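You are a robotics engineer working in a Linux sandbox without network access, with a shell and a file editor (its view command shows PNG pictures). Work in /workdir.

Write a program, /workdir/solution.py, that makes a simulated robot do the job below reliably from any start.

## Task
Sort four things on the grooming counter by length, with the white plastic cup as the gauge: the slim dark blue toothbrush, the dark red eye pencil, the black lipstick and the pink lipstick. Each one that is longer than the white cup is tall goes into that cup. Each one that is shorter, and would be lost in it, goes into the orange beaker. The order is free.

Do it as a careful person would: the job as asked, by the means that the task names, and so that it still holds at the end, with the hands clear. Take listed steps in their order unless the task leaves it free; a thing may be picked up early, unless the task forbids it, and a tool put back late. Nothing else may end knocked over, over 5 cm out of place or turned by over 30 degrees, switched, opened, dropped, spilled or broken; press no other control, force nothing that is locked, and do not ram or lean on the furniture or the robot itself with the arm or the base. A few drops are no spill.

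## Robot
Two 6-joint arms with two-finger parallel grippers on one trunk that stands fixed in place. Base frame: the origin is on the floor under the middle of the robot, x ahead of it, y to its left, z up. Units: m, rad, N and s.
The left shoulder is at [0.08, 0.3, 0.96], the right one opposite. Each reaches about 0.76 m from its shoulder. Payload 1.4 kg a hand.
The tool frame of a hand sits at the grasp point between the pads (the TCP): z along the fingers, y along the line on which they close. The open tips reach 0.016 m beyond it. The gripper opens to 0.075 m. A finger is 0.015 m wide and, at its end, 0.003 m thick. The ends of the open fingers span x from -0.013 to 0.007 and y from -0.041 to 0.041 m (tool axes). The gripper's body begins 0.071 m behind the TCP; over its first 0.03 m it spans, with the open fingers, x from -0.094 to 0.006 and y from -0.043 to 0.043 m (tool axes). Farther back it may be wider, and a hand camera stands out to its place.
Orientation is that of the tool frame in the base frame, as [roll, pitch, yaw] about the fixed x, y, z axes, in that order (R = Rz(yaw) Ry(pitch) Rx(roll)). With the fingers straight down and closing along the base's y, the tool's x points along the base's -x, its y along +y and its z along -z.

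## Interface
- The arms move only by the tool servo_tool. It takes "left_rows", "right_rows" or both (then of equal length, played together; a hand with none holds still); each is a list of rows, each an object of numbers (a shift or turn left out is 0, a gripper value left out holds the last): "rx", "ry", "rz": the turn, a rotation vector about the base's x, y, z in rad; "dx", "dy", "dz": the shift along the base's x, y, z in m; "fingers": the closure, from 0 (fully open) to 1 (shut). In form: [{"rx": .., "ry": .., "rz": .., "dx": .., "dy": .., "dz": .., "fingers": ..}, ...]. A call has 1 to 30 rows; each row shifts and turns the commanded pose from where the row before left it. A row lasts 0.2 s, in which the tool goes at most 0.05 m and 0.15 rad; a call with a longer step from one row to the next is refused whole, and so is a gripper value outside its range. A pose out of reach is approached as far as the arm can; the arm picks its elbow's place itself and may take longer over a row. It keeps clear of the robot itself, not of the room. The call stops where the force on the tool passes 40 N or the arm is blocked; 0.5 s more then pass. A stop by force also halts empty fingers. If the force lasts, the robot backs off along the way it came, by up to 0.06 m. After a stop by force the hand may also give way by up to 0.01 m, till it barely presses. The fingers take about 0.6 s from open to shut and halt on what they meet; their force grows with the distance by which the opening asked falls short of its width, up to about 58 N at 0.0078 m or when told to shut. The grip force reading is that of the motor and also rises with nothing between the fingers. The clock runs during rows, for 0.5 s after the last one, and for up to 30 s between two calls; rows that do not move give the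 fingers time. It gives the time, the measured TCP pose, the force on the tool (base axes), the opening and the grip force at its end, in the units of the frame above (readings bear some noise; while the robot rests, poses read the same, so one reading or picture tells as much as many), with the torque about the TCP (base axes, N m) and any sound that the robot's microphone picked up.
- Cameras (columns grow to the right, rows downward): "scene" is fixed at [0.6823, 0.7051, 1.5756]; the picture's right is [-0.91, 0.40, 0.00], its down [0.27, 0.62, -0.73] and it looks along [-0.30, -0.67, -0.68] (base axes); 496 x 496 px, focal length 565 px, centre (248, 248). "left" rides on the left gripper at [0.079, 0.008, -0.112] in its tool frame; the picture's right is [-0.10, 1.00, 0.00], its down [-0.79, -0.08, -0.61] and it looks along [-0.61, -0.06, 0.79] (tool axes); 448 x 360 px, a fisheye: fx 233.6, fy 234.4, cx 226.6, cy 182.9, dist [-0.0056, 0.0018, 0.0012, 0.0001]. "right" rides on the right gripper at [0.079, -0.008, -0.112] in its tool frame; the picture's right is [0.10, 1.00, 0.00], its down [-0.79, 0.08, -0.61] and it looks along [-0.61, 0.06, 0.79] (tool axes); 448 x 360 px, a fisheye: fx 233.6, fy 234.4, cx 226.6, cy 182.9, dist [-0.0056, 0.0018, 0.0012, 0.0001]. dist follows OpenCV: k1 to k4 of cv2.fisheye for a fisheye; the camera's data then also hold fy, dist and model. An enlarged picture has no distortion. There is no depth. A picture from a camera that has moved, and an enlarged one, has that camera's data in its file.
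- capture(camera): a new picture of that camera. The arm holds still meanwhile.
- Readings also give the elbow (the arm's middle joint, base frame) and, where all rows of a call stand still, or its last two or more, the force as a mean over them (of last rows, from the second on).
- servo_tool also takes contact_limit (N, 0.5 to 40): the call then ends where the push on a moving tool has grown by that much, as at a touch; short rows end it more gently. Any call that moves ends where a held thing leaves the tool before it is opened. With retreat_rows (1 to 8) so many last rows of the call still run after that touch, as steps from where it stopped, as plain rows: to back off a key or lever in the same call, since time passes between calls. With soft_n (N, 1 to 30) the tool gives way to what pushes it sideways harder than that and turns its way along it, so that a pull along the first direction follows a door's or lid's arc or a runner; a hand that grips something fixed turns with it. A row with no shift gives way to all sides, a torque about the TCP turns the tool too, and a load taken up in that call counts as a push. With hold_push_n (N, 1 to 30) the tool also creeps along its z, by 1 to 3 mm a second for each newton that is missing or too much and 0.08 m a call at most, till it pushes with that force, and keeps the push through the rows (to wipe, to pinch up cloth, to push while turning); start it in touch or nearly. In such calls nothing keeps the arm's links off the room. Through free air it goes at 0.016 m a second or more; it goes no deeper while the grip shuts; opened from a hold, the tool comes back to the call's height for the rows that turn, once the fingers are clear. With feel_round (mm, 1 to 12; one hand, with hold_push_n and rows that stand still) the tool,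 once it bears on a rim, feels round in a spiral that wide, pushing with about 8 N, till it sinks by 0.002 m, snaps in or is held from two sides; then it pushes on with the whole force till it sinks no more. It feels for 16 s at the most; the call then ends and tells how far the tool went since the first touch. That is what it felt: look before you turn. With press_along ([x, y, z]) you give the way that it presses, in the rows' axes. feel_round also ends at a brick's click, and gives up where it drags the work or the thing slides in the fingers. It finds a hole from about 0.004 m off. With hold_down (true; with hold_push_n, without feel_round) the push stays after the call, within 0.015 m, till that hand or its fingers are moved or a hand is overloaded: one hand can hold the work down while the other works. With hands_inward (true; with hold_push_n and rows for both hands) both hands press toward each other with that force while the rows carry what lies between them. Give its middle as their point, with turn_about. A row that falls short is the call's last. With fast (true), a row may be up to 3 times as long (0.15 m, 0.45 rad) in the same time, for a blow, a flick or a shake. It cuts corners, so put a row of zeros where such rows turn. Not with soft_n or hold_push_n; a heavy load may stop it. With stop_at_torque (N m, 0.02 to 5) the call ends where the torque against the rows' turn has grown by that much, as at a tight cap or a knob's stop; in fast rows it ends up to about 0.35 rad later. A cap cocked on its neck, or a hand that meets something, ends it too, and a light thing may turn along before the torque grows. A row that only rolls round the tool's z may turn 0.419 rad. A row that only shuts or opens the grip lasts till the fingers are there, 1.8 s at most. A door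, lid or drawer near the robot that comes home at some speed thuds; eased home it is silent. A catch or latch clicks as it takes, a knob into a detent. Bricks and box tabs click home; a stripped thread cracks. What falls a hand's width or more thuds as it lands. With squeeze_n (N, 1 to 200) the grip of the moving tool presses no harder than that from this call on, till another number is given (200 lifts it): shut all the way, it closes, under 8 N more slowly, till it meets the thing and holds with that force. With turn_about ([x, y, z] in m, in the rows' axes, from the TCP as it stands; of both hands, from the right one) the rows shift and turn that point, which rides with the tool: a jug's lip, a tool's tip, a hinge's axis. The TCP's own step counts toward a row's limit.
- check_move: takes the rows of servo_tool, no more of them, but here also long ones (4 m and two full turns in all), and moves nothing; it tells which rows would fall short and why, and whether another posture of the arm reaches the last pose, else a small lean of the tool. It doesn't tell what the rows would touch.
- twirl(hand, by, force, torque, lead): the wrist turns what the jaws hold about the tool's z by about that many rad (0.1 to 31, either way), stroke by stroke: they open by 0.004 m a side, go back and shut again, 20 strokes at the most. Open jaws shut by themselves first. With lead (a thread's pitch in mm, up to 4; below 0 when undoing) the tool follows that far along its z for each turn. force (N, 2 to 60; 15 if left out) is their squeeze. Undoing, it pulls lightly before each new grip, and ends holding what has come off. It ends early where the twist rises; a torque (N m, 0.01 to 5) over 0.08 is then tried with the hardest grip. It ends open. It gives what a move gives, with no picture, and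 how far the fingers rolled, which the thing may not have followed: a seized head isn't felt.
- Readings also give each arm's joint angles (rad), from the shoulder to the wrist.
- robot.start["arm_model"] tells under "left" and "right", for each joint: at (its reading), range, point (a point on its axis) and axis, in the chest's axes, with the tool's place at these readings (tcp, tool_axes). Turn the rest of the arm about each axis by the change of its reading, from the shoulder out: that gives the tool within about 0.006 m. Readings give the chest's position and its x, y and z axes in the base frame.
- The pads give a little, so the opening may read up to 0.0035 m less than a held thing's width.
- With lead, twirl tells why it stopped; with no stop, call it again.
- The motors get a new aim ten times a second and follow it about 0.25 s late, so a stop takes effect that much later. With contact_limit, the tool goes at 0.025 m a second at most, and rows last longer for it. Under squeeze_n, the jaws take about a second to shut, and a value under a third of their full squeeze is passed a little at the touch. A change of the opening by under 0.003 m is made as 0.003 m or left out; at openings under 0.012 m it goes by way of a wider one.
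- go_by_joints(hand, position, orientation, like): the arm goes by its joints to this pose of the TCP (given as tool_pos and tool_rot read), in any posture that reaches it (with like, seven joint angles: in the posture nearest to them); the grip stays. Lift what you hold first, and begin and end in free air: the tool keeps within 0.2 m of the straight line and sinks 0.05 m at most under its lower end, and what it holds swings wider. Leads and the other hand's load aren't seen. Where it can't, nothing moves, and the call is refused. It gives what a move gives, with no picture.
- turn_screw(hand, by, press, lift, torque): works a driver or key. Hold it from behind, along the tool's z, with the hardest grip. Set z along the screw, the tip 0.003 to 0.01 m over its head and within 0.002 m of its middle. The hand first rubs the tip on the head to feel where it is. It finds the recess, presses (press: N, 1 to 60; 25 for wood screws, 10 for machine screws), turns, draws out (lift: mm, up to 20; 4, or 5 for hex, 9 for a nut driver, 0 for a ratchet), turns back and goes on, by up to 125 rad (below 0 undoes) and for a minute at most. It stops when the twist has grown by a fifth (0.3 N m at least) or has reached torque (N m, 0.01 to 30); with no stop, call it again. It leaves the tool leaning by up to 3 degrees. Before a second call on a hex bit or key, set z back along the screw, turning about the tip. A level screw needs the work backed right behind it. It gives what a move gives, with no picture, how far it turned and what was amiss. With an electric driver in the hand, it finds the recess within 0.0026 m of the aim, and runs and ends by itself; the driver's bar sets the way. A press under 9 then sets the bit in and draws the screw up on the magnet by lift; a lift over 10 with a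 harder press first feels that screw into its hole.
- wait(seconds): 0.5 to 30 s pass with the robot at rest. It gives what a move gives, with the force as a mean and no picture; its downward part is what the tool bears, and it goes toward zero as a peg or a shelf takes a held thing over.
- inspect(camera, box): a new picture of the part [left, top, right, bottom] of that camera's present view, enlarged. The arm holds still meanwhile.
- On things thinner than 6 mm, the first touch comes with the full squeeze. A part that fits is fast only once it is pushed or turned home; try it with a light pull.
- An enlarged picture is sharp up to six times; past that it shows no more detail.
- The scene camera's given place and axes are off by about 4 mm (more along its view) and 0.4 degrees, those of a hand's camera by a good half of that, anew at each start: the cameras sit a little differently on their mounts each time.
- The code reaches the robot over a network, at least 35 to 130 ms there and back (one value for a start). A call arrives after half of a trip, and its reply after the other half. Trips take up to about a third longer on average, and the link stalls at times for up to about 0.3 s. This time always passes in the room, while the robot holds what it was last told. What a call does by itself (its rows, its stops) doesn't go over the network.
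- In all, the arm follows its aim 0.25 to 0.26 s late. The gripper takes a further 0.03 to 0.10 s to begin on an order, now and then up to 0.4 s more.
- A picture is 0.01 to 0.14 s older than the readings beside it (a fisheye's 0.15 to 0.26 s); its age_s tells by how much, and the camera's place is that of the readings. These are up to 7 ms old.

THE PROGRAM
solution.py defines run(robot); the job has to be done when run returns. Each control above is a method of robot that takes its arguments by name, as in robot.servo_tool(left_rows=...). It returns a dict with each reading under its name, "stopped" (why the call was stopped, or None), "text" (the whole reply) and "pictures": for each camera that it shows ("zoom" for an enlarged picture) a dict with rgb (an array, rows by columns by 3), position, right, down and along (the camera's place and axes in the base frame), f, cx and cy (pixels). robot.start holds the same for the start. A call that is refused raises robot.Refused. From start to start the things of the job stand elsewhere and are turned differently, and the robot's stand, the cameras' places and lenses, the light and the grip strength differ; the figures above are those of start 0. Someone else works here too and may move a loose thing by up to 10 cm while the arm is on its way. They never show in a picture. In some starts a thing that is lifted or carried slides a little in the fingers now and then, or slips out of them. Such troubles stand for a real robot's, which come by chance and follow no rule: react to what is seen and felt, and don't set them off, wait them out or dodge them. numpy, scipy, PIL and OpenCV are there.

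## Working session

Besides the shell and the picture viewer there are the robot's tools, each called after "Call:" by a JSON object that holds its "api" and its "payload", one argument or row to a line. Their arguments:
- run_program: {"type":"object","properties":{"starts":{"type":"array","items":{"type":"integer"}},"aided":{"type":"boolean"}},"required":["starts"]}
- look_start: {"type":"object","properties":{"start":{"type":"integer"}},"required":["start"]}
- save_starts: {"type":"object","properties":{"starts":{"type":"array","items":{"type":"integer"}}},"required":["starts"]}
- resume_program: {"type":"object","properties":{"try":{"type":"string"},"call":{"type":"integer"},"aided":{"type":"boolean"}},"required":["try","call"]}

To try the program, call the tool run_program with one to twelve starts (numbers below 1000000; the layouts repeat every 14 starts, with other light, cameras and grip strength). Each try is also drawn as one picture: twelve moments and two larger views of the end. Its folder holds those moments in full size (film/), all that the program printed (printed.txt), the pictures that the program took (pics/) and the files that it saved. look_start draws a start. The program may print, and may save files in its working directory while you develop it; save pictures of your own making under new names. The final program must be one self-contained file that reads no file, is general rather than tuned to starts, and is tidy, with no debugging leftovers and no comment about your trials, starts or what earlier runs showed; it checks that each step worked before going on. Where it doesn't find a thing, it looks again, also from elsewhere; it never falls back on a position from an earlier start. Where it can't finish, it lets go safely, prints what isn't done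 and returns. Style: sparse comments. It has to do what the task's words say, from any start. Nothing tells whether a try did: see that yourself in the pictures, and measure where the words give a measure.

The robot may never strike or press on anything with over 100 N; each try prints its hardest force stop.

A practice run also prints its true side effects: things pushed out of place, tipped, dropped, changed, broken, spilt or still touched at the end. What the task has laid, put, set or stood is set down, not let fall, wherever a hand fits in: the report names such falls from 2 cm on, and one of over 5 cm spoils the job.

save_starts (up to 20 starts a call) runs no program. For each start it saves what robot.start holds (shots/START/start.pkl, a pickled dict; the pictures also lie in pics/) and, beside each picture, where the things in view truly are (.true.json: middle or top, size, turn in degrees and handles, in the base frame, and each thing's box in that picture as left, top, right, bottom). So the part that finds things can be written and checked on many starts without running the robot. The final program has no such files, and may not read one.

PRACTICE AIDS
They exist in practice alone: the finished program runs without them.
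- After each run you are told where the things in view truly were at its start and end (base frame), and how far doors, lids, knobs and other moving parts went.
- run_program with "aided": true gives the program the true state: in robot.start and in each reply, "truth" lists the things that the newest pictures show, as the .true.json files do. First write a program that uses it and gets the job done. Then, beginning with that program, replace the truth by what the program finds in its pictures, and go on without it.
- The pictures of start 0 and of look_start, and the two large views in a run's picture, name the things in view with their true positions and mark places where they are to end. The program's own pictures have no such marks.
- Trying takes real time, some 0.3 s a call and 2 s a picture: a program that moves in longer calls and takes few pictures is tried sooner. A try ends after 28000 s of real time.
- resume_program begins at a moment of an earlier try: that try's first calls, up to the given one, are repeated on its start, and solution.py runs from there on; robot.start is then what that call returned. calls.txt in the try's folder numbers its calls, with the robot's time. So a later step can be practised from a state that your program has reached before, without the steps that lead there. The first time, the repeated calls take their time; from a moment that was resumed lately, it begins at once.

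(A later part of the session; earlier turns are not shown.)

Call:
{"api": "run_program", "payload": {
  "starts": [1,5,7,8,9,12,13]
}}

```text
start 1: the program ran to its end; ended at 562 s after 301 calls; force stops 0; side effects: beaker was pushed out of place; picture: runs/008_start1/film.png
truly, at the start (base frame, m): eye pencil middle [0.466, -0.078, 0.854], turned 90.0 degrees; rinsing cup middle [0.616, 0.127, 0.898], turned 102.0 degrees; lipstick middle [0.556, -0.14, 0.882], turned 90.0 degrees; measuring beaker middle [0.581, -0.034, 0.89], turned -43.0 degrees; lipstick middle [0.486, 0.05, 0.882], turned 90.0 degrees; spare toothbrush middle [0.535, 0.275, 0.858], turned 106.0 degrees; lipstick cap middle [0.556, -0.14, 0.901], turned 90.0 degrees; lipstick cap middle [0.486, 0.05, 0.901], turned 90.0 degrees; rechargeable battery middle [0.706, 0.19, 0.875], turned 90.0 degrees; rechargeable battery middle [0.696, 0.14, 0.875], turned 90.0 degrees; brush soap bottle middle [0.78, 0.3, 0.906], turned -90.0 degrees; electric toothbrush power button middle [0.763, 0.41, 0.94], slid to -0.0 (shut 0.0, open 0.002); brush soap bottle pump middle [0.774, 0.3, 0.99], slid to -0.0 (shut 0.0, open 0.014); mouth guard middle [0.746, -0.11, 0.86], turned 90.0 degrees; electric toothbrush middle [0.78, 0.41, 0.95], turned -90.0 degrees; toothbrush head middle [0.772, 0.41, 1.047], turned to -0.0 degrees (shut 0.0, open 360.0)
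truly, at the end (base frame, m): eye pencil middle [0.624, 0.13, 0.907], turned -13.0 degrees; rinsing cup middle [0.616, 0.127, 0.898], turned 102.0 degrees; lipstick middle [0.504, -0.082, 0.886], turned 92.0 degrees; measuring beaker middle [0.527, -0.083, 0.89], turned -86.0 degrees; lipstick middle [0.527, -0.081, 0.878], turned 123.0 degrees; spare toothbrush middle [0.637, 0.118, 0.936], turned -108.0 degrees; lipstick cap middle [0.504, -0.082, 0.905], turned 92.0 degrees; lipstick cap middle [0.528, -0.097, 0.888], turned 123.0 degrees; rechargeable battery middle [0.706, 0.19, 0.875], turned 90.0 degrees; rechargeable battery middle [0.696, 0.14, 0.875], turned 90.0 degrees; brush soap bottle pump middle [0.774, 0.3, 0.99], slid to -0.0 (shut 0.0, open 0.014)
truly, parts that move: electric toothbrush power button slides from 0 (shut) to 2 (open) mm: -0 at the start, -0 to -0 on the way, -0 at the end; brush soap bottle pump slides from 0 (shut) to 14 (open) mm: -0 at the start, -0 to -0 on the way, -0 at the end; toothbrush head turns from 0 (shut) to 360 (open) degrees: -0 at the start, -0 to -0 on the way, -0 at the end; nail drawer slides from 0 (shut) to 400 (open) mm: 0 at the start, 0 to 0 on the way, 0 at the end; dental drawer slides from 0 (shut) to 400 (open) mm: 0 at the start, 0 to 0 on the way, 0 at the end; bath thermometer power button slides from 0 (shut) to 2 (open) mm: -0 at the start, -0 to -0 on the way, -0 at the end; main stopcock turns from 0 (shut) to 90 (open) degrees: 90 at the start, 90 to 90 on the way, 90 at the end
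Not done: the black lipstick is not in the orange beaker.
calls 301 clock 561.7 cpu 144

start 5: the program ran to its end; ended at 568 s after 311 calls; force stops 3, the hardest at 48 N; side effects: none; picture: runs/008_start5/film.png
truly, at the start (base frame, m): eye pencil middle [0.529, -0.184, 0.854], turned 73.0 degrees; rinsing cup middle [0.683, 0.078, 0.898], turned -1.0 degrees; lipstick middle [0.61, -0.204, 0.882], turned 90.0 degrees; measuring beaker middle [0.614, -0.027, 0.89], turned -3.0 degrees; lipstick middle [0.54, -0.014, 0.882], turned 90.0 degrees; spare toothbrush middle [0.551, 0.253, 0.858], turned 63.0 degrees; lipstick cap middle [0.61, -0.204, 0.901], turned 90.0 degrees; lipstick cap middle [0.54, -0.014, 0.901], turned 90.0 degrees; gel brush middle [0.735, -0.411, 0.856], turned -92.0 degrees; electric toothbrush power button middle [0.763, 0.31, 0.94], slid to -0.0 (shut 0.0, open 0.002); make-up drawer middle [0.681, 0.467, 0.707], slid to 0.0 (shut 0.0, open 0.4); dental drawer middle [0.681, -0.108, 0.707], slid to 0.0 (shut 0.0, open 0.4); electric toothbrush middle [0.78, 0.31, 0.95], turned -90.0 degrees; brush soap bottle middle [0.78, 0.2, 0.906], turned -90.0 degrees; brush soap bottle pump middle [0.774, 0.2, 0.99], slid to -0.0 (shut 0.0, open 0.014); rechargeable battery middle [0.76, 0.126, 0.875], turned 90.0 degrees
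truly, at the end (base frame, m): eye pencil middle [0.69, 0.083, 0.907], turned 18.0 degrees; rinsing cup middle [0.683, 0.078, 0.898], turned -1.0 degrees; lipstick middle [0.601, -0.036, 0.894], turned 30.0 degrees; measuring beaker middle [0.611, -0.03, 0.89], turned 1.0 degrees; lipstick middle [0.623, -0.023, 0.886], turned 107.0 degrees; spare toothbrush middle [0.653, 0.08, 0.934], turned -93.0 degrees; lipstick cap middle [0.601, -0.036, 0.876], turned 31.0 degrees; lipstick cap middle [0.623, -0.023, 0.905], turned 107.0 degrees; toothbrush head middle [0.772, 0.31, 1.047], turned to -0.0 degrees (shut 0.0, open 360.0); brush soap bottle pump middle [0.774, 0.2, 0.99], slid to -0.0 (shut 0.0, open 0.014)
truly, parts that move: electric toothbrush power button slides from 0 (shut) to 2 (open) mm: -0 at the start, -0 to -0 on the way, -0 at the end; make-up drawer slides from 0 (shut) to 400 (open) mm: 0 at the start, 0 to 0 on the way, 0 at the end; dental drawer slides from 0 (shut) to 400 (open) mm: 0 at the start, 0 to 0 on the way, 0 at the end; brush soap bottle pump slides from 0 (shut) to 14 (open) mm: -0 at the start, -0 to -0 on the way, -0 at the end; toothbrush head turns from 0 (shut) to 360 (open) degrees: -0 at the start, -0 to -0 on the way, -0 at the end; bath thermometer power button slides from 0 (shut) to 2 (open) mm: -0 at the start, -0 to -0 on the way, -0 at the end; water flosser power button slides from 0 (shut) to 3 (open) mm: -0 at the start, -0 to -0 on the way, -0 at the end
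calls 311 clock 566.8 cpu 114

start 7: the program ran to its end; ended at 748 s after 427 calls; force stops 0; side effects: none; picture: runs/008_start7/film.png
truly, at the start (base frame, m): eye pencil middle [0.467, -0.078, 0.854], turned 90.0 degrees; rinsing cup middle [0.619, 0.141, 0.898], turned -87.0 degrees; lipstick middle [0.557, -0.14, 0.882], turned 90.0 degrees; measuring beaker middle [0.569, -0.053, 0.89], turned -143.0 degrees; lipstick middle [0.487, 0.05, 0.882], turned 90.0 degrees; spare toothbrush middle [0.479, 0.334, 0.858], turned 8.0 degrees; lipstick cap middle [0.557, -0.14, 0.901], turned 90.0 degrees; lipstick cap middle [0.487, 0.05, 0.901], turned 90.0 degrees; rechargeable battery middle [0.707, 0.19, 0.875], turned 90.0 degrees; rechargeable battery middle [0.697, 0.14, 0.875], turned 90.0 degrees; brush soap bottle middle [0.78, 0.3, 0.906], turned -90.0 degrees; brush soap bottle pump middle [0.774, 0.3, 0.99], slid to -0.0 (shut 0.0, open 0.014); mouth guard middle [0.747, -0.11, 0.86], turned 90.0 degrees; electric toothbrush middle [0.78, 0.41, 0.95], turned -90.0 degrees; make-up drawer middle [0.681, 0.567, 0.707], slid to 0.0 (shut 0.0, open 0.4); jewellery tray middle [0.747, -0.05, 0.858], turned -90.0 degrees
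truly, at the end (base frame, m): eye pencil middle [0.626, 0.145, 0.907], turned 15.0 degrees; rinsing cup middle [0.619, 0.141, 0.898], turned -87.0 degrees; lipstick middle [0.576, -0.182, 0.86], turned -19.0 degrees; measuring beaker middle [0.564, -0.053, 0.89], turned -146.0 degrees; spare toothbrush middle [0.643, 0.139, 0.936], turned -104.0 degrees; lipstick cap middle [0.569, -0.2, 0.86], turned -19.0 degrees; lipstick cap middle [0.577, -0.049, 0.905], turned 71.0 degrees; rechargeable battery middle [0.707, 0.19, 0.875], turned 90.0 degrees; rechargeable battery middle [0.697, 0.14, 0.875], turned 90.0 degrees; brush soap bottle pump middle [0.774, 0.3, 0.99], slid to -0.0 (shut 0.0, open 0.014)
truly, parts that move: brush soap bottle pump slides from 0 (shut) to 14 (open) mm: -0 at the start, -0 to -0 on the way, -0 at the end; make-up drawer slides from 0 (shut) to 400 (open) mm: 0 at the start, 0 to 0 on the way, 0 at the end; nail drawer slides from 0 (shut) to 400 (open) mm: 0 at the start, 0 to 0 on the way, 0 at the end; dental drawer slides from 0 (shut) to 400 (open) mm: 0 at the start, 0 to 0 on the way, 0 at the end; bath thermometer power button slides from 0 (shut) to 2 (open) mm: -0 at the start, -0 to -0 on the way, -0 at the end; electric toothbrush power button slides from 0 (shut) to 2 (open) mm: -0 at the start, -0 to -0 on the way, -0 at the end; toothbrush head turns from 0 (shut) to 360 (open) degrees: -0 at the start, -0 to -0 on the way, -0 at the end
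Not done: the black lipstick is not in the orange beaker.
calls 427 clock 747.0 cpu 150

start 8: the program ran to its end; ended at 282 s after 171 calls; force stops 0; side effects: none; picture: runs/008_start8/film.png
truly, at the start (base frame, m): eye pencil middle [0.511, -0.082, 0.854], turned 18.0 degrees; rinsing cup middle [0.604, 0.197, 0.898], turned -106.0 degrees; lipstick middle [0.564, -0.14, 0.882], turned 90.0 degrees; measuring beaker middle [0.618, 0.028, 0.89], turned 14.0 degrees; lipstick middle [0.494, 0.05, 0.882], turned 90.0 degrees; spare toothbrush middle [0.51, 0.336, 0.858], turned 122.0 degrees; lipstick cap middle [0.564, -0.14, 0.901], turned 90.0 degrees; lipstick cap middle [0.494, 0.05, 0.901], turned 90.0 degrees; rechargeable battery middle [0.714, 0.19, 0.875], turned 90.0 degrees; gel brush middle [0.735, -0.311, 0.856], turned -92.0 degrees; rechargeable battery middle [0.704, 0.14, 0.875], turned 90.0 degrees; brush soap bottle middle [0.78, 0.3, 0.906], turned -90.0 degrees; electric toothbrush power button middle [0.763, 0.41, 0.94], slid to -0.0 (shut 0.0, open 0.002); brush soap bottle pump middle [0.774, 0.3, 0.99], slid to -0.0 (shut 0.0, open 0.014); electric toothbrush middle [0.78, 0.41, 0.95], turned -90.0 degrees; mouth guard middle [0.754, -0.11, 0.86], turned 90.0 degrees
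truly, at the end (base frame, m): eye pencil middle [0.607, 0.207, 0.907], turned 39.0 degrees; rinsing cup middle [0.604, 0.197, 0.898], turned -106.0 degrees; measuring beaker middle [0.617, 0.028, 0.89], turned 13.0 degrees; spare toothbrush middle [0.577, 0.191, 0.932], turned -98.0 degrees; lipstick cap middle [0.604, 0.041, 0.905], turned 114.0 degrees; lipstick cap middle [0.632, 0.019, 0.905], turned 121.0 degrees; rechargeable battery middle [0.714, 0.19, 0.875], turned 90.0 degrees; rechargeable battery middle [0.704, 0.14, 0.875], turned 90.0 degrees; brush soap bottle pump middle [0.774, 0.3, 0.99], slid to -0.0 (shut 0.0, open 0.014)
truly, parts that move: electric toothbrush power button slides from 0 (shut) to 2 (open) mm: -0 at the start, -0 to -0 on the way, -0 at the end; brush soap bottle pump slides from 0 (shut) to 14 (open) mm: -0 at the start, -0 to -0 on the way, -0 at the end; nail drawer slides from 0 (shut) to 400 (open) mm: 0 at the start, 0 to 0 on the way, 0 at the end; dental drawer slides from 0 (shut) to 400 (open) mm: 0 at the start, 0 to 0 on the way, 0 at the end; toothbrush head turns from 0 (shut) to 360 (open) degrees: -0 at the start, -0 to -0 on the way, -0 at the end; water flosser power button slides from 0 (shut) to 3 (open) mm: -0 at the start, -0 to -0 on the way, -0 at the end; make-up drawer slides from 0 (shut) to 400 (open) mm: 0 at the start, 0 to 0 on the way, 0 at the end
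calls 171 clock 281.3 cpu 55

start 9: the program ran to its end; ended at 1131 s after 556 calls; force stops 0; side effects: beaker was pushed out of place; picture: runs/008_start9/film.png
truly, at the start (base frame, m): eye pencil middle [0.468, -0.178, 0.854], turned 90.0 degrees; rinsing cup middle [0.621, 0.074, 0.898], turned -81.0 degrees; lipstick middle [0.558, -0.24, 0.882], turned 90.0 degrees; measuring beaker middle [0.565, -0.155, 0.89], turned 112.0 degrees; lipstick middle [0.488, -0.05, 0.882], turned 90.0 degrees; spare toothbrush middle [0.508, 0.174, 0.858], turned 127.0 degrees; lipstick cap middle [0.558, -0.24, 0.901], turned 90.0 degrees; lipstick cap middle [0.488, -0.05, 0.901], turned 90.0 degrees; mouth guard middle [0.748, -0.21, 0.86], turned 90.0 degrees; electric toothbrush power button middle [0.763, 0.31, 0.94], slid to -0.0 (shut 0.0, open 0.002); rechargeable battery middle [0.708, 0.09, 0.875], turned 90.0 degrees; make-up drawer middle [0.681, 0.467, 0.707], slid to 0.0 (shut 0.0, open 0.4); jewellery tray middle [0.748, -0.15, 0.858], turned -90.0 degrees; electric toothbrush middle [0.78, 0.31, 0.95], turned -90.0 degrees; dental drawer middle [0.681, -0.108, 0.707], slid to 0.0 (shut 0.0, open 0.4); brush soap bottle middle [0.78, 0.2, 0.906], turned -90.0 degrees
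truly, at the end (base frame, m): eye pencil middle [0.612, 0.064, 0.907], turned -78.0 degrees; rinsing cup middle [0.603, 0.07, 0.898], turned -91.0 degrees; measuring beaker middle [0.532, -0.234, 0.89], turned 80.0 degrees; spare toothbrush middle [0.603, 0.043, 0.933], turned -51.0 degrees; lipstick cap middle [0.531, -0.211, 0.905], turned 91.0 degrees; lipstick cap middle [0.52, -0.241, 0.888], turned 105.0 degrees; brush soap bottle pump middle [0.774, 0.2, 0.99], slid to -0.0 (shut 0.0, open 0.014)
truly, parts that move: electric toothbrush power button slides from 0 (shut) to 2 (open) mm: -0 at the start, -0 to -0 on the way, -0 at the end; make-up drawer slides from 0 (shut) to 400 (open) mm: 0 at the start, 0 to 0 on the way, 0 at the end; dental drawer slides from 0 (shut) to 400 (open) mm: 0 at the start, 0 to 0 on the way, 0 at the end; toothbrush head turns from 0 (shut) to 360 (open) degrees: -0 at the start, -0 to -0 on the way, -0 at the end; brush soap bottle pump slides from 0 (shut) to 14 (open) mm: -0 at the start, -0 to -0 on the way, -0 at the end; bath thermometer power button slides from 0 (shut) to 2 (open) mm: -0 at the start, -0 to -0 on the way, -0 at the end; facial steamer switch turns from 0 (shut) to 24 (open) degrees: -0 at the start, -0 to -0 on the way, -0 at the end; water flosser power button slides from 0 (shut) to 3 (open) mm: -0 at the start, -0 to -0 on the way, -0 at the end
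Not done: the black lipstick is not in the orange beaker.
Not done: the eye pencil is not in the white cup.
calls 556 clock 1130.6 cpu 330

start 12: the program ran to its end; ended at 995 s after 542 calls; force stops 0; side effects: beaker tipped; spare toothbrush on the floor; beaker was pushed out of place; picture: runs/008_start12/film.png
truly, at the start (base frame, m): eye pencil middle [0.471, -0.128, 0.854], turned 90.0 degrees; rinsing cup middle [0.606, 0.128, 0.898], turned 72.0 degrees; measuring beaker middle [0.547, -0.089, 0.89], turned -94.0 degrees; lipstick middle [0.491, 0.0, 0.882], turned 90.0 degrees; spare toothbrush middle [0.514, 0.237, 0.858], turned 66.0 degrees; lipstick cap middle [0.561, -0.19, 0.901], turned 90.0 degrees; lipstick cap middle [0.491, 0.0, 0.901], turned 90.0 degrees; gel brush middle [0.735, -0.361, 0.856], turned -92.0 degrees; rechargeable battery middle [0.711, 0.14, 0.875], turned 90.0 degrees; rechargeable battery middle [0.701, 0.09, 0.875], turned 90.0 degrees; mouth guard middle [0.751, -0.16, 0.86], turned 90.0 degrees; brush soap bottle middle [0.78, 0.25, 0.906], turned -90.0 degrees; electric toothbrush middle [0.78, 0.36, 0.95], turned -90.0 degrees; brush soap bottle pump middle [0.774, 0.25, 0.99], slid to -0.0 (shut 0.0, open 0.014); make-up drawer middle [0.681, 0.517, 0.707], slid to 0.0 (shut 0.0, open 0.4); jewellery tray middle [0.751, -0.1, 0.858], turned -90.0 degrees
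truly, at the end (base frame, m): eye pencil middle [0.618, 0.133, 0.908], turned 68.0 degrees; rinsing cup middle [0.606, 0.128, 0.898], turned 72.0 degrees; lipstick middle [0.552, -0.334, 0.86], turned 141.0 degrees; measuring beaker middle [0.622, -0.151, 0.89], turned -163.0 degrees; lipstick cap middle [0.54, -0.349, 0.86], turned 141.0 degrees; rechargeable battery middle [0.711, 0.14, 0.875], turned 90.0 degrees; brush soap bottle pump middle [0.774, 0.25, 0.99], slid to -0.0 (shut 0.0, open 0.014); rechargeable battery middle [0.701, 0.09, 0.875], turned 90.0 degrees
truly, parts that move: brush soap bottle pump slides from 0 (shut) to 14 (open) mm: -0 at the start, -0 to -0 on the way, -0 at the end; make-up drawer slides from 0 (shut) to 400 (open) mm: 0 at the start, 0 to 0 on the way, 0 at the end; dental drawer slides from 0 (shut) to 400 (open) mm: 0 at the start, 0 to 0 on the way, 0 at the end; bath thermometer power button slides from 0 (shut) to 2 (open) mm: -0 at the start, -0 to -0 on the way, -0 at the end; nail drawer slides from 0 (shut) to 400 (open) mm: 0 at the start, 0 to 0 on the way, 0 at the end; toothbrush head turns from 0 (shut) to 360 (open) degrees: -0 at the start, -0 to -0 on the way, -0 at the end; water flosser power button slides from 0 (shut) to 3 (open) mm: -0 at the start, -0 to -0 on the way, -0 at the end; electric toothbrush power button slides from 0 (shut) to 2 (open) mm: -0 at the start, -0 to -0 on the way, -0 at the end
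Not done: the black lipstick is not in the orange beaker.
calls 542 clock 994.1 cpu 193

start 13: the program ran to its end; ended at 240 s after 142 calls; force stops 0; side effects: none; picture: runs/008_start13/film.png
truly, at the start (base frame, m): eye pencil middle [0.5, -0.122, 0.854], turned 82.0 degrees; rinsing cup middle [0.606, 0.123, 0.898], turned 65.0 degrees; lipstick middle [0.564, -0.19, 0.882], turned 90.0 degrees; measuring beaker middle [0.621, -0.047, 0.89], turned 67.0 degrees; lipstick middle [0.494, 0.0, 0.882], turned 90.0 degrees; spare toothbrush middle [0.543, 0.29, 0.858], turned 38.0 degrees; lipstick cap middle [0.564, -0.19, 0.901], turned 90.0 degrees; lipstick cap middle [0.494, 0.0, 0.901], turned 90.0 degrees; gel brush middle [0.735, -0.361, 0.856], turned -92.0 degrees; rechargeable battery middle [0.714, 0.14, 0.875], turned 90.0 degrees; rechargeable battery middle [0.704, 0.09, 0.875], turned 90.0 degrees; electric toothbrush power button middle [0.763, 0.36, 0.94], slid to -0.0 (shut 0.0, open 0.002); mouth guard middle [0.754, -0.16, 0.86], turned 90.0 degrees; brush soap bottle middle [0.78, 0.25, 0.906], turned -90.0 degrees; electric toothbrush middle [0.78, 0.36, 0.95], turned -90.0 degrees; brush soap bottle pump middle [0.774, 0.25, 0.99], slid to -0.0 (shut 0.0, open 0.014)
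truly, at the end (base frame, m): eye pencil middle [0.613, 0.128, 0.907], turned 15.0 degrees; rinsing cup middle [0.606, 0.123, 0.898], turned 65.0 degrees; measuring beaker middle [0.621, -0.047, 0.89], turned 66.0 degrees; spare toothbrush middle [0.587, 0.103, 0.934], turned -99.0 degrees; lipstick cap middle [0.608, -0.056, 0.905], turned 81.0 degrees; lipstick cap middle [0.635, -0.056, 0.905], turned 103.0 degrees; brush soap bottle pump middle [0.774, 0.25, 0.99], slid to -0.0 (shut 0.0, open 0.014); rechargeable battery middle [0.714, 0.14, 0.875], turned 90.0 degrees; toothbrush head middle [0.772, 0.36, 1.047], turned to -0.0 degrees (shut 0.0, open 360.0); rechargeable battery middle [0.704, 0.09, 0.875], turned 90.0 degrees
truly, parts that move: electric toothbrush power button slides from 0 (shut) to 2 (open) mm: -0 at the start, -0 to -0 on the way, -0 at the end; brush soap bottle pump slides from 0 (shut) to 14 (open) mm: -0 at the start, -0 to -0 on the way, -0 at the end; toothbrush head turns from 0 (shut) to 360 (open) degrees: -0 at the start, -0 to -0 on the way, -0 at the end; dental drawer slides from 0 (shut) to 400 (open) mm: 0 at the start, 0 to 0 on the way, 0 at the end; bath thermometer power button slides from 0 (shut) to 2 (open) mm: -0 at the start, -0 to -0 on the way, -0 at the end; make-up drawer slides from 0 (shut) to 400 (open) mm: 0 at the start, 0 to 0 on the way, 0 at the end
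calls 142 clock 239.6 cpu 47
```

```bash
cd /workdir; ls runs | tail -20; wc -l src/*.py; cat src/p5.py
```

```text
006_start0
007_start1
007_start10
007_start11
007_start12
007_start2
007_start3
007_start4
007_start5
007_start6
007_start7
007_start8
007_start9
008_start1
008_start12
008_start13
008_start5
008_start7
008_start8
008_start9
  247 src/p1.py
  337 src/p2.py
  263 src/p3.py
  285 src/p4.py
  261 src/p5.py
 1393 total


# ---------------------------------------------------------------- the job

class Job:
    def __init__(self, robot):
        self.robot, self.world = robot, World(robot)
        self.rng = self.world.rng
        self.tries = {thing: 0 for thing in self.world.items}
        self.relays = dict(self.tries)

    def vessel_for(self, thing):
        return self.world.cup if thing.size > self.world.cup.size else self.world.beaker

    def undone(self):
        return [thing for thing in self.world.items if thing.place is not self.vessel_for(thing)]

    # ---- looking

    def look(self, arms, focus=None, wide=()):
        """Updates the model from the scene camera, an enlargement of the focus, and these arms' cameras."""
        views = [View(self.robot.capture(camera="scene")["pictures"]["scene"], self.world)]
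        if focus is not None:
            half = 0.11 / views[0].pixel(focus)
            spot = np.clip(views[0].project(focus), half, views[0].shape - half)
            box = np.r_[spot - half, spot + half].tolist()
            views.append(View(self.robot.inspect(camera="scene", box=box)["pictures"]["zoom"], self.world))
        views += [View(self.robot.capture(camera=arm.name)["pictures"][arm.name], self.world, arm) for arm in arms]
        self.world.update(views, wide)
        return views

    def look_from_elsewhere(self, spot, wide):
        """Takes a hand's camera to a new place that looks steeply down on the spot."""
        options = []
        for arm in self.world.arms:
            planner = Planner(self.world, arm)
            wish = self.rng.normal(0, 0.3, 3) - Z

            def pose(params):
                return params[:, :3], facing(planner.bearing(params[:, :3]) + params[:, 3], params[:, 4], params[:, 5])

            def cost(params):
                p, R = pose(params)
                ray = spot - p - R @ [0.079, 0, -0.112]
                aim = dot(unit(ray), R @ unit(np.array([-0.25, 0, 1])))
                return (planner.posture(p, R, OPENING, 0.05) + 30 * ramp(aim, 0.97, 0)
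                        + 4 * (1 - unit(ray) @ unit(wish)) + 5 * norm(ray))

            params, value = minimise(cost, [0.3, -0.5, 1.02, -0.6, -0.1, -1.7], [0.7, 0.5, 1.2, 0.6, 1.2, 1.7], self.rng, None, 150)
            options.append((value + self.rng.random(), arm, *(part[0] for part in pose(params[None]))))
        _, arm, p, R = min(options, key=lambda option: option[0])
        if self.travel(Planner(self.world, arm), p, R):
            self.look([arm], spot, wide)
        self.park(arm)

    def find(self, things):
        """Looks for these things from several places until each is seen; one that is not counts as lost."""
        missing = [thing for thing in things if not thing.seen]
        for _ in range(4):
            if missing:
                spot = missing[0].middle if missing[0].known else self.rng.uniform([0.5, -0.35, TOP], [0.7, 0.35, TOP])
                self.look_from_elsewhere(spot, missing)
                missing = [thing for thing in missing if not thing.seen]
        for thing in missing:
            thing.known = thing.place is not None
        return not missing

    def undisturbed(self, arms, focus):
        """Looks again; True if nothing has been moved meanwhile."""
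        standing = {thing: thing.middle for thing in self.world.things if thing.known and thing.place is None}
        views = self.look(arms, focus)
        return views if all(norm(thing.middle - was) < 0.015 for thing, was in standing.items()) else None

    # ---- moving

    def travel(self, planner, p, R):
        arm = planner.arm
        path, cost = planner.route(p, R, arm.width)
        if cost > Planner.GOOD:
            path, cost = min((path, cost), planner.route(p, R, arm.width), key=lambda route: route[1])
        return cost < Planner.LIMIT and arm.glide(*path, 0.02 if planner.thing and planner.thing.place is arm else 0.025)

    def park(self, arm):
        """Takes the arm to where its camera sees the counter and it hides nothing."""
        p, R = np.array([0.35, 0.24 * arm.side, 1.1]), facing(-0.35 * arm.side, 0.6)
        for _ in range(4):
            if norm(arm.tool()[0] - p) < 0.03 or self.travel(Planner(self.world, arm), p, R):
                break
            arm.shift(0.5 * stand_off(arm.tool()[1]))
        if arm.width < OPENING - 0.004 and arm.tool()[0][2] > 1.0:
            arm.open_to(OPENING)

    def holds(self, arm, thing):
        return 0.3 * thing.radius < arm.width < 2 * thing.radius + 0.006

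    def release(self, arm, thing):
        """Opens the hand and draws it away; notes where the thing is left, or where it fell."""
        world = self.world
        if thing.place is arm:
            p, R = arm.tool()
            foot, axis = p + R @ world.in_hand[0], R @ world.in_hand[1]
            lower = foot + axis * thing.length * (axis[2] < 0)
            world.put(thing, foot, axis, next((v for v in (world.cup, world.beaker) if v.contains(lower)), None))
            thing.fell_at = None if self.holds(arm, thing) else thing.middle
        arm.open_to(max(arm.width, 2 * thing.radius + 0.012))
        arm.shift(stand_off(arm.tool()[1]))

    def touch_down(self, arm, p, R):
        """Lowers the tool to a pose that should just touch the counter, and on until it does."""
        for depth in (0.0035, 0.007):
            if not arm.glide(p - depth * Z, R, 0.004, np.inf):
                return False
            if arm.tool()[0][2] > p[2] - depth + 0.002:
                break
        return True

    # ---- the steps

    def pick(self, plan):
        """True if the thing is gripped, False if that failed, None if the plan no longer fits what is seen."""
        planner, world = plan.planner, self.world
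        arm, thing, grasp = planner.arm, planner.thing, plan.params[:4]
        p, R = planner.grasp(*plan.pose(), grasp)
        if not self.travel(planner, p + stand_off(R), R):
            return False
        for shares in ([0.75, 0.45], [0.2, 0]):
            views = self.undisturbed([arm], thing.middle)
            if not views:
                arm.glide(p + stand_off(R), R)
                return None
            if world.score(views[-1:], thing, thing.foot, thing.axis) < 0.2:
                return False
            p, R = planner.grasp(*plan.pose(), grasp)
            if shares[-1]:
                arm.open_to(grasp[3])
            if not arm.glide(p + 0.008 * Z * thing.lies + col(shares) * stand_off(R), R, 0.008, 0.004):
                return False
        if thing.lies and not self.touch_down(arm, p, R):
            return False
        arm.shut()
        for _ in range(2):
            if thing.lies and arm.width > 2 * thing.radius + 0.006:
                arm.open_to(grasp[3])
                arm.shift(0.002 * Z)
                arm.shut()
        if self.holds(arm, thing):
            world.hold(thing, arm)
        return thing.place is arm

    def lower(self, arm, thing, vessel, p, R):
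        """Follows an insertion down, looking on the way; backs out again if the thing does not arrive inside."""
        for k, until in ((0, 4), (4, len(p))):
            went = arm.glide(p[k:until], R[k:until], 0.008, 0.005)
            if not self.holds(arm, thing):
                return False
            spot = vessel.middle
            self.look([arm], spot + 0.04 * Z)
            if not went or vessel.gone or norm(vessel.middle - spot) > 0.012:
                break
        else:
            if vessel.contains(min(thing.foot, thing.foot + thing.axis * thing.length, key=lambda end: end[2]) + 0.04 * Z):
                return True
        above = max(1, np.sum(p[:, 2] > arm.tool()[0][2]))
        arm.glide(p[:above][::-1], R[:above][::-1], 0.008, 0.006)
        return False

    def insert(self, plan, vessel):
        planner, world = plan.planner, self.world
        arm, thing, params = planner.arm, planner.thing, plan.params[4:]
        for attempt in range(8):
            foot, axis = planner.reversed(*world.in_hand) if plan.swapped else world.in_hand
            params, cost = planner.best_insertion(vessel, foot, axis, params)
            if cost > Planner.GOOD:
                params, cost = min((params, cost), planner.best_insertion(vessel, foot, axis), key=lambda r: r[1])
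            if cost > Planner.LIMIT:
                return False
            p, R = (part[:, 0] for part in planner.insertion(vessel, foot, axis, params[None], np.linspace(0, 1, 11)))
            here = arm.tool()
            there = norm(p[0] - here[0]) < 0.02 and norm(rotvec(R[0] @ here[1].T)) < 0.25
            if attempt and vessel.seen and there:
                if self.lower(arm, thing, vessel, p, R):
                    self.release(arm, thing)
                    return True
            elif not self.travel(planner, p[0], R[0]):
                return False
            if not self.holds(arm, thing):
                return False
            self.look(world.arms, (vessel.middle + arm.tool()[0]) / 2)
        return False

    def set_down(self, planner, middle, R, standing):
        """Sets the held thing on a free place of the counter, as near as may be to this one."""
        arm, thing = planner.arm, planner.thing
        for attempt in range(5):
            p, axes, _ = planner.best_laying(middle, R, standing)
            away = 0.5 * stand_off(axes)
            here = arm.tool()
            if attempt and norm(p + away - here[0]) < 0.025 and norm(rotvec(axes @ here[1].T)) < 0.35:
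                arm.glide(p + col([0.8, 0.4, 0]) * away + 0.008 * Z, axes, 0.008, 0.006)
                if not self.holds(arm, thing):
                    return False
                arm.glide(p, axes, 0.004, np.inf)
                self.release(arm, thing)
                return True
            if not self.travel(planner, p + away, axes) and self.holds(arm, thing):
                arm.shift(0.03 * Z)
            if not self.holds(arm, thing):
                return False
            self.look([arm], arm.tool()[0])
        return False

    def sort(self, thing):
        """One attempt to move the thing on toward its vessel."""
        world, vessel = self.world, self.vessel_for(thing)
        plan = choose_plan(world, thing, vessel, self.relays[thing] < 3)
        if plan.cost > Planner.LIMIT:
            self.tries[thing] += 2
            return
        planner, arm = plan.planner, plan.planner.arm
        self.park(planner.other)
        back = thing.middle, planner.grasp(*plan.pose(), plan.params[:4])[1], not thing.lies
        held = self.pick(plan)
        if held is None:
            return
        if plan.direct:
            done = held and self.insert(plan, vessel)
        else:
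            done = held and self.set_down(planner, plan.params[4:6] @ [X, Y], about(Z, plan.params[6]) @ back[1], False)
            self.relays[thing] += done
        if not done:
            self.tries[thing] += 1
            if not (thing.place is arm and self.holds(arm, thing) and self.set_down(planner, *back)):
                self.release(arm, thing)
        self.park(arm)
        self.look(world.arms, thing.middle, [thing])
        self.find([thing, vessel])

    def work(self):
        world = self.world
        for arm in world.arms:
            arm.shift(0.08 * Z - 0.02 * X, 0.025)
            self.park(arm)
        world.map_counter(self.look(world.arms, wide=world.things))
        self.find(world.things)
        for _ in range(30):
            ready = [thing for thing in self.undone() if thing.known and self.vessel_for(thing).known and self.tries[thing] < 6]
            if not ready:
                break
            self.sort(min(ready, key=lambda thing: (self.tries[thing] // 3, round(thing.length, 2))))

    def finish(self):
        for arm in self.world.arms:
            self.park(arm)
        for thing in self.undone():
            print(f"Not done: the {thing.name} is not in the {self.vessel_for(thing).name}.")


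def run(robot):
    job = Job(robot)
    job.work()
    job.finish()
```

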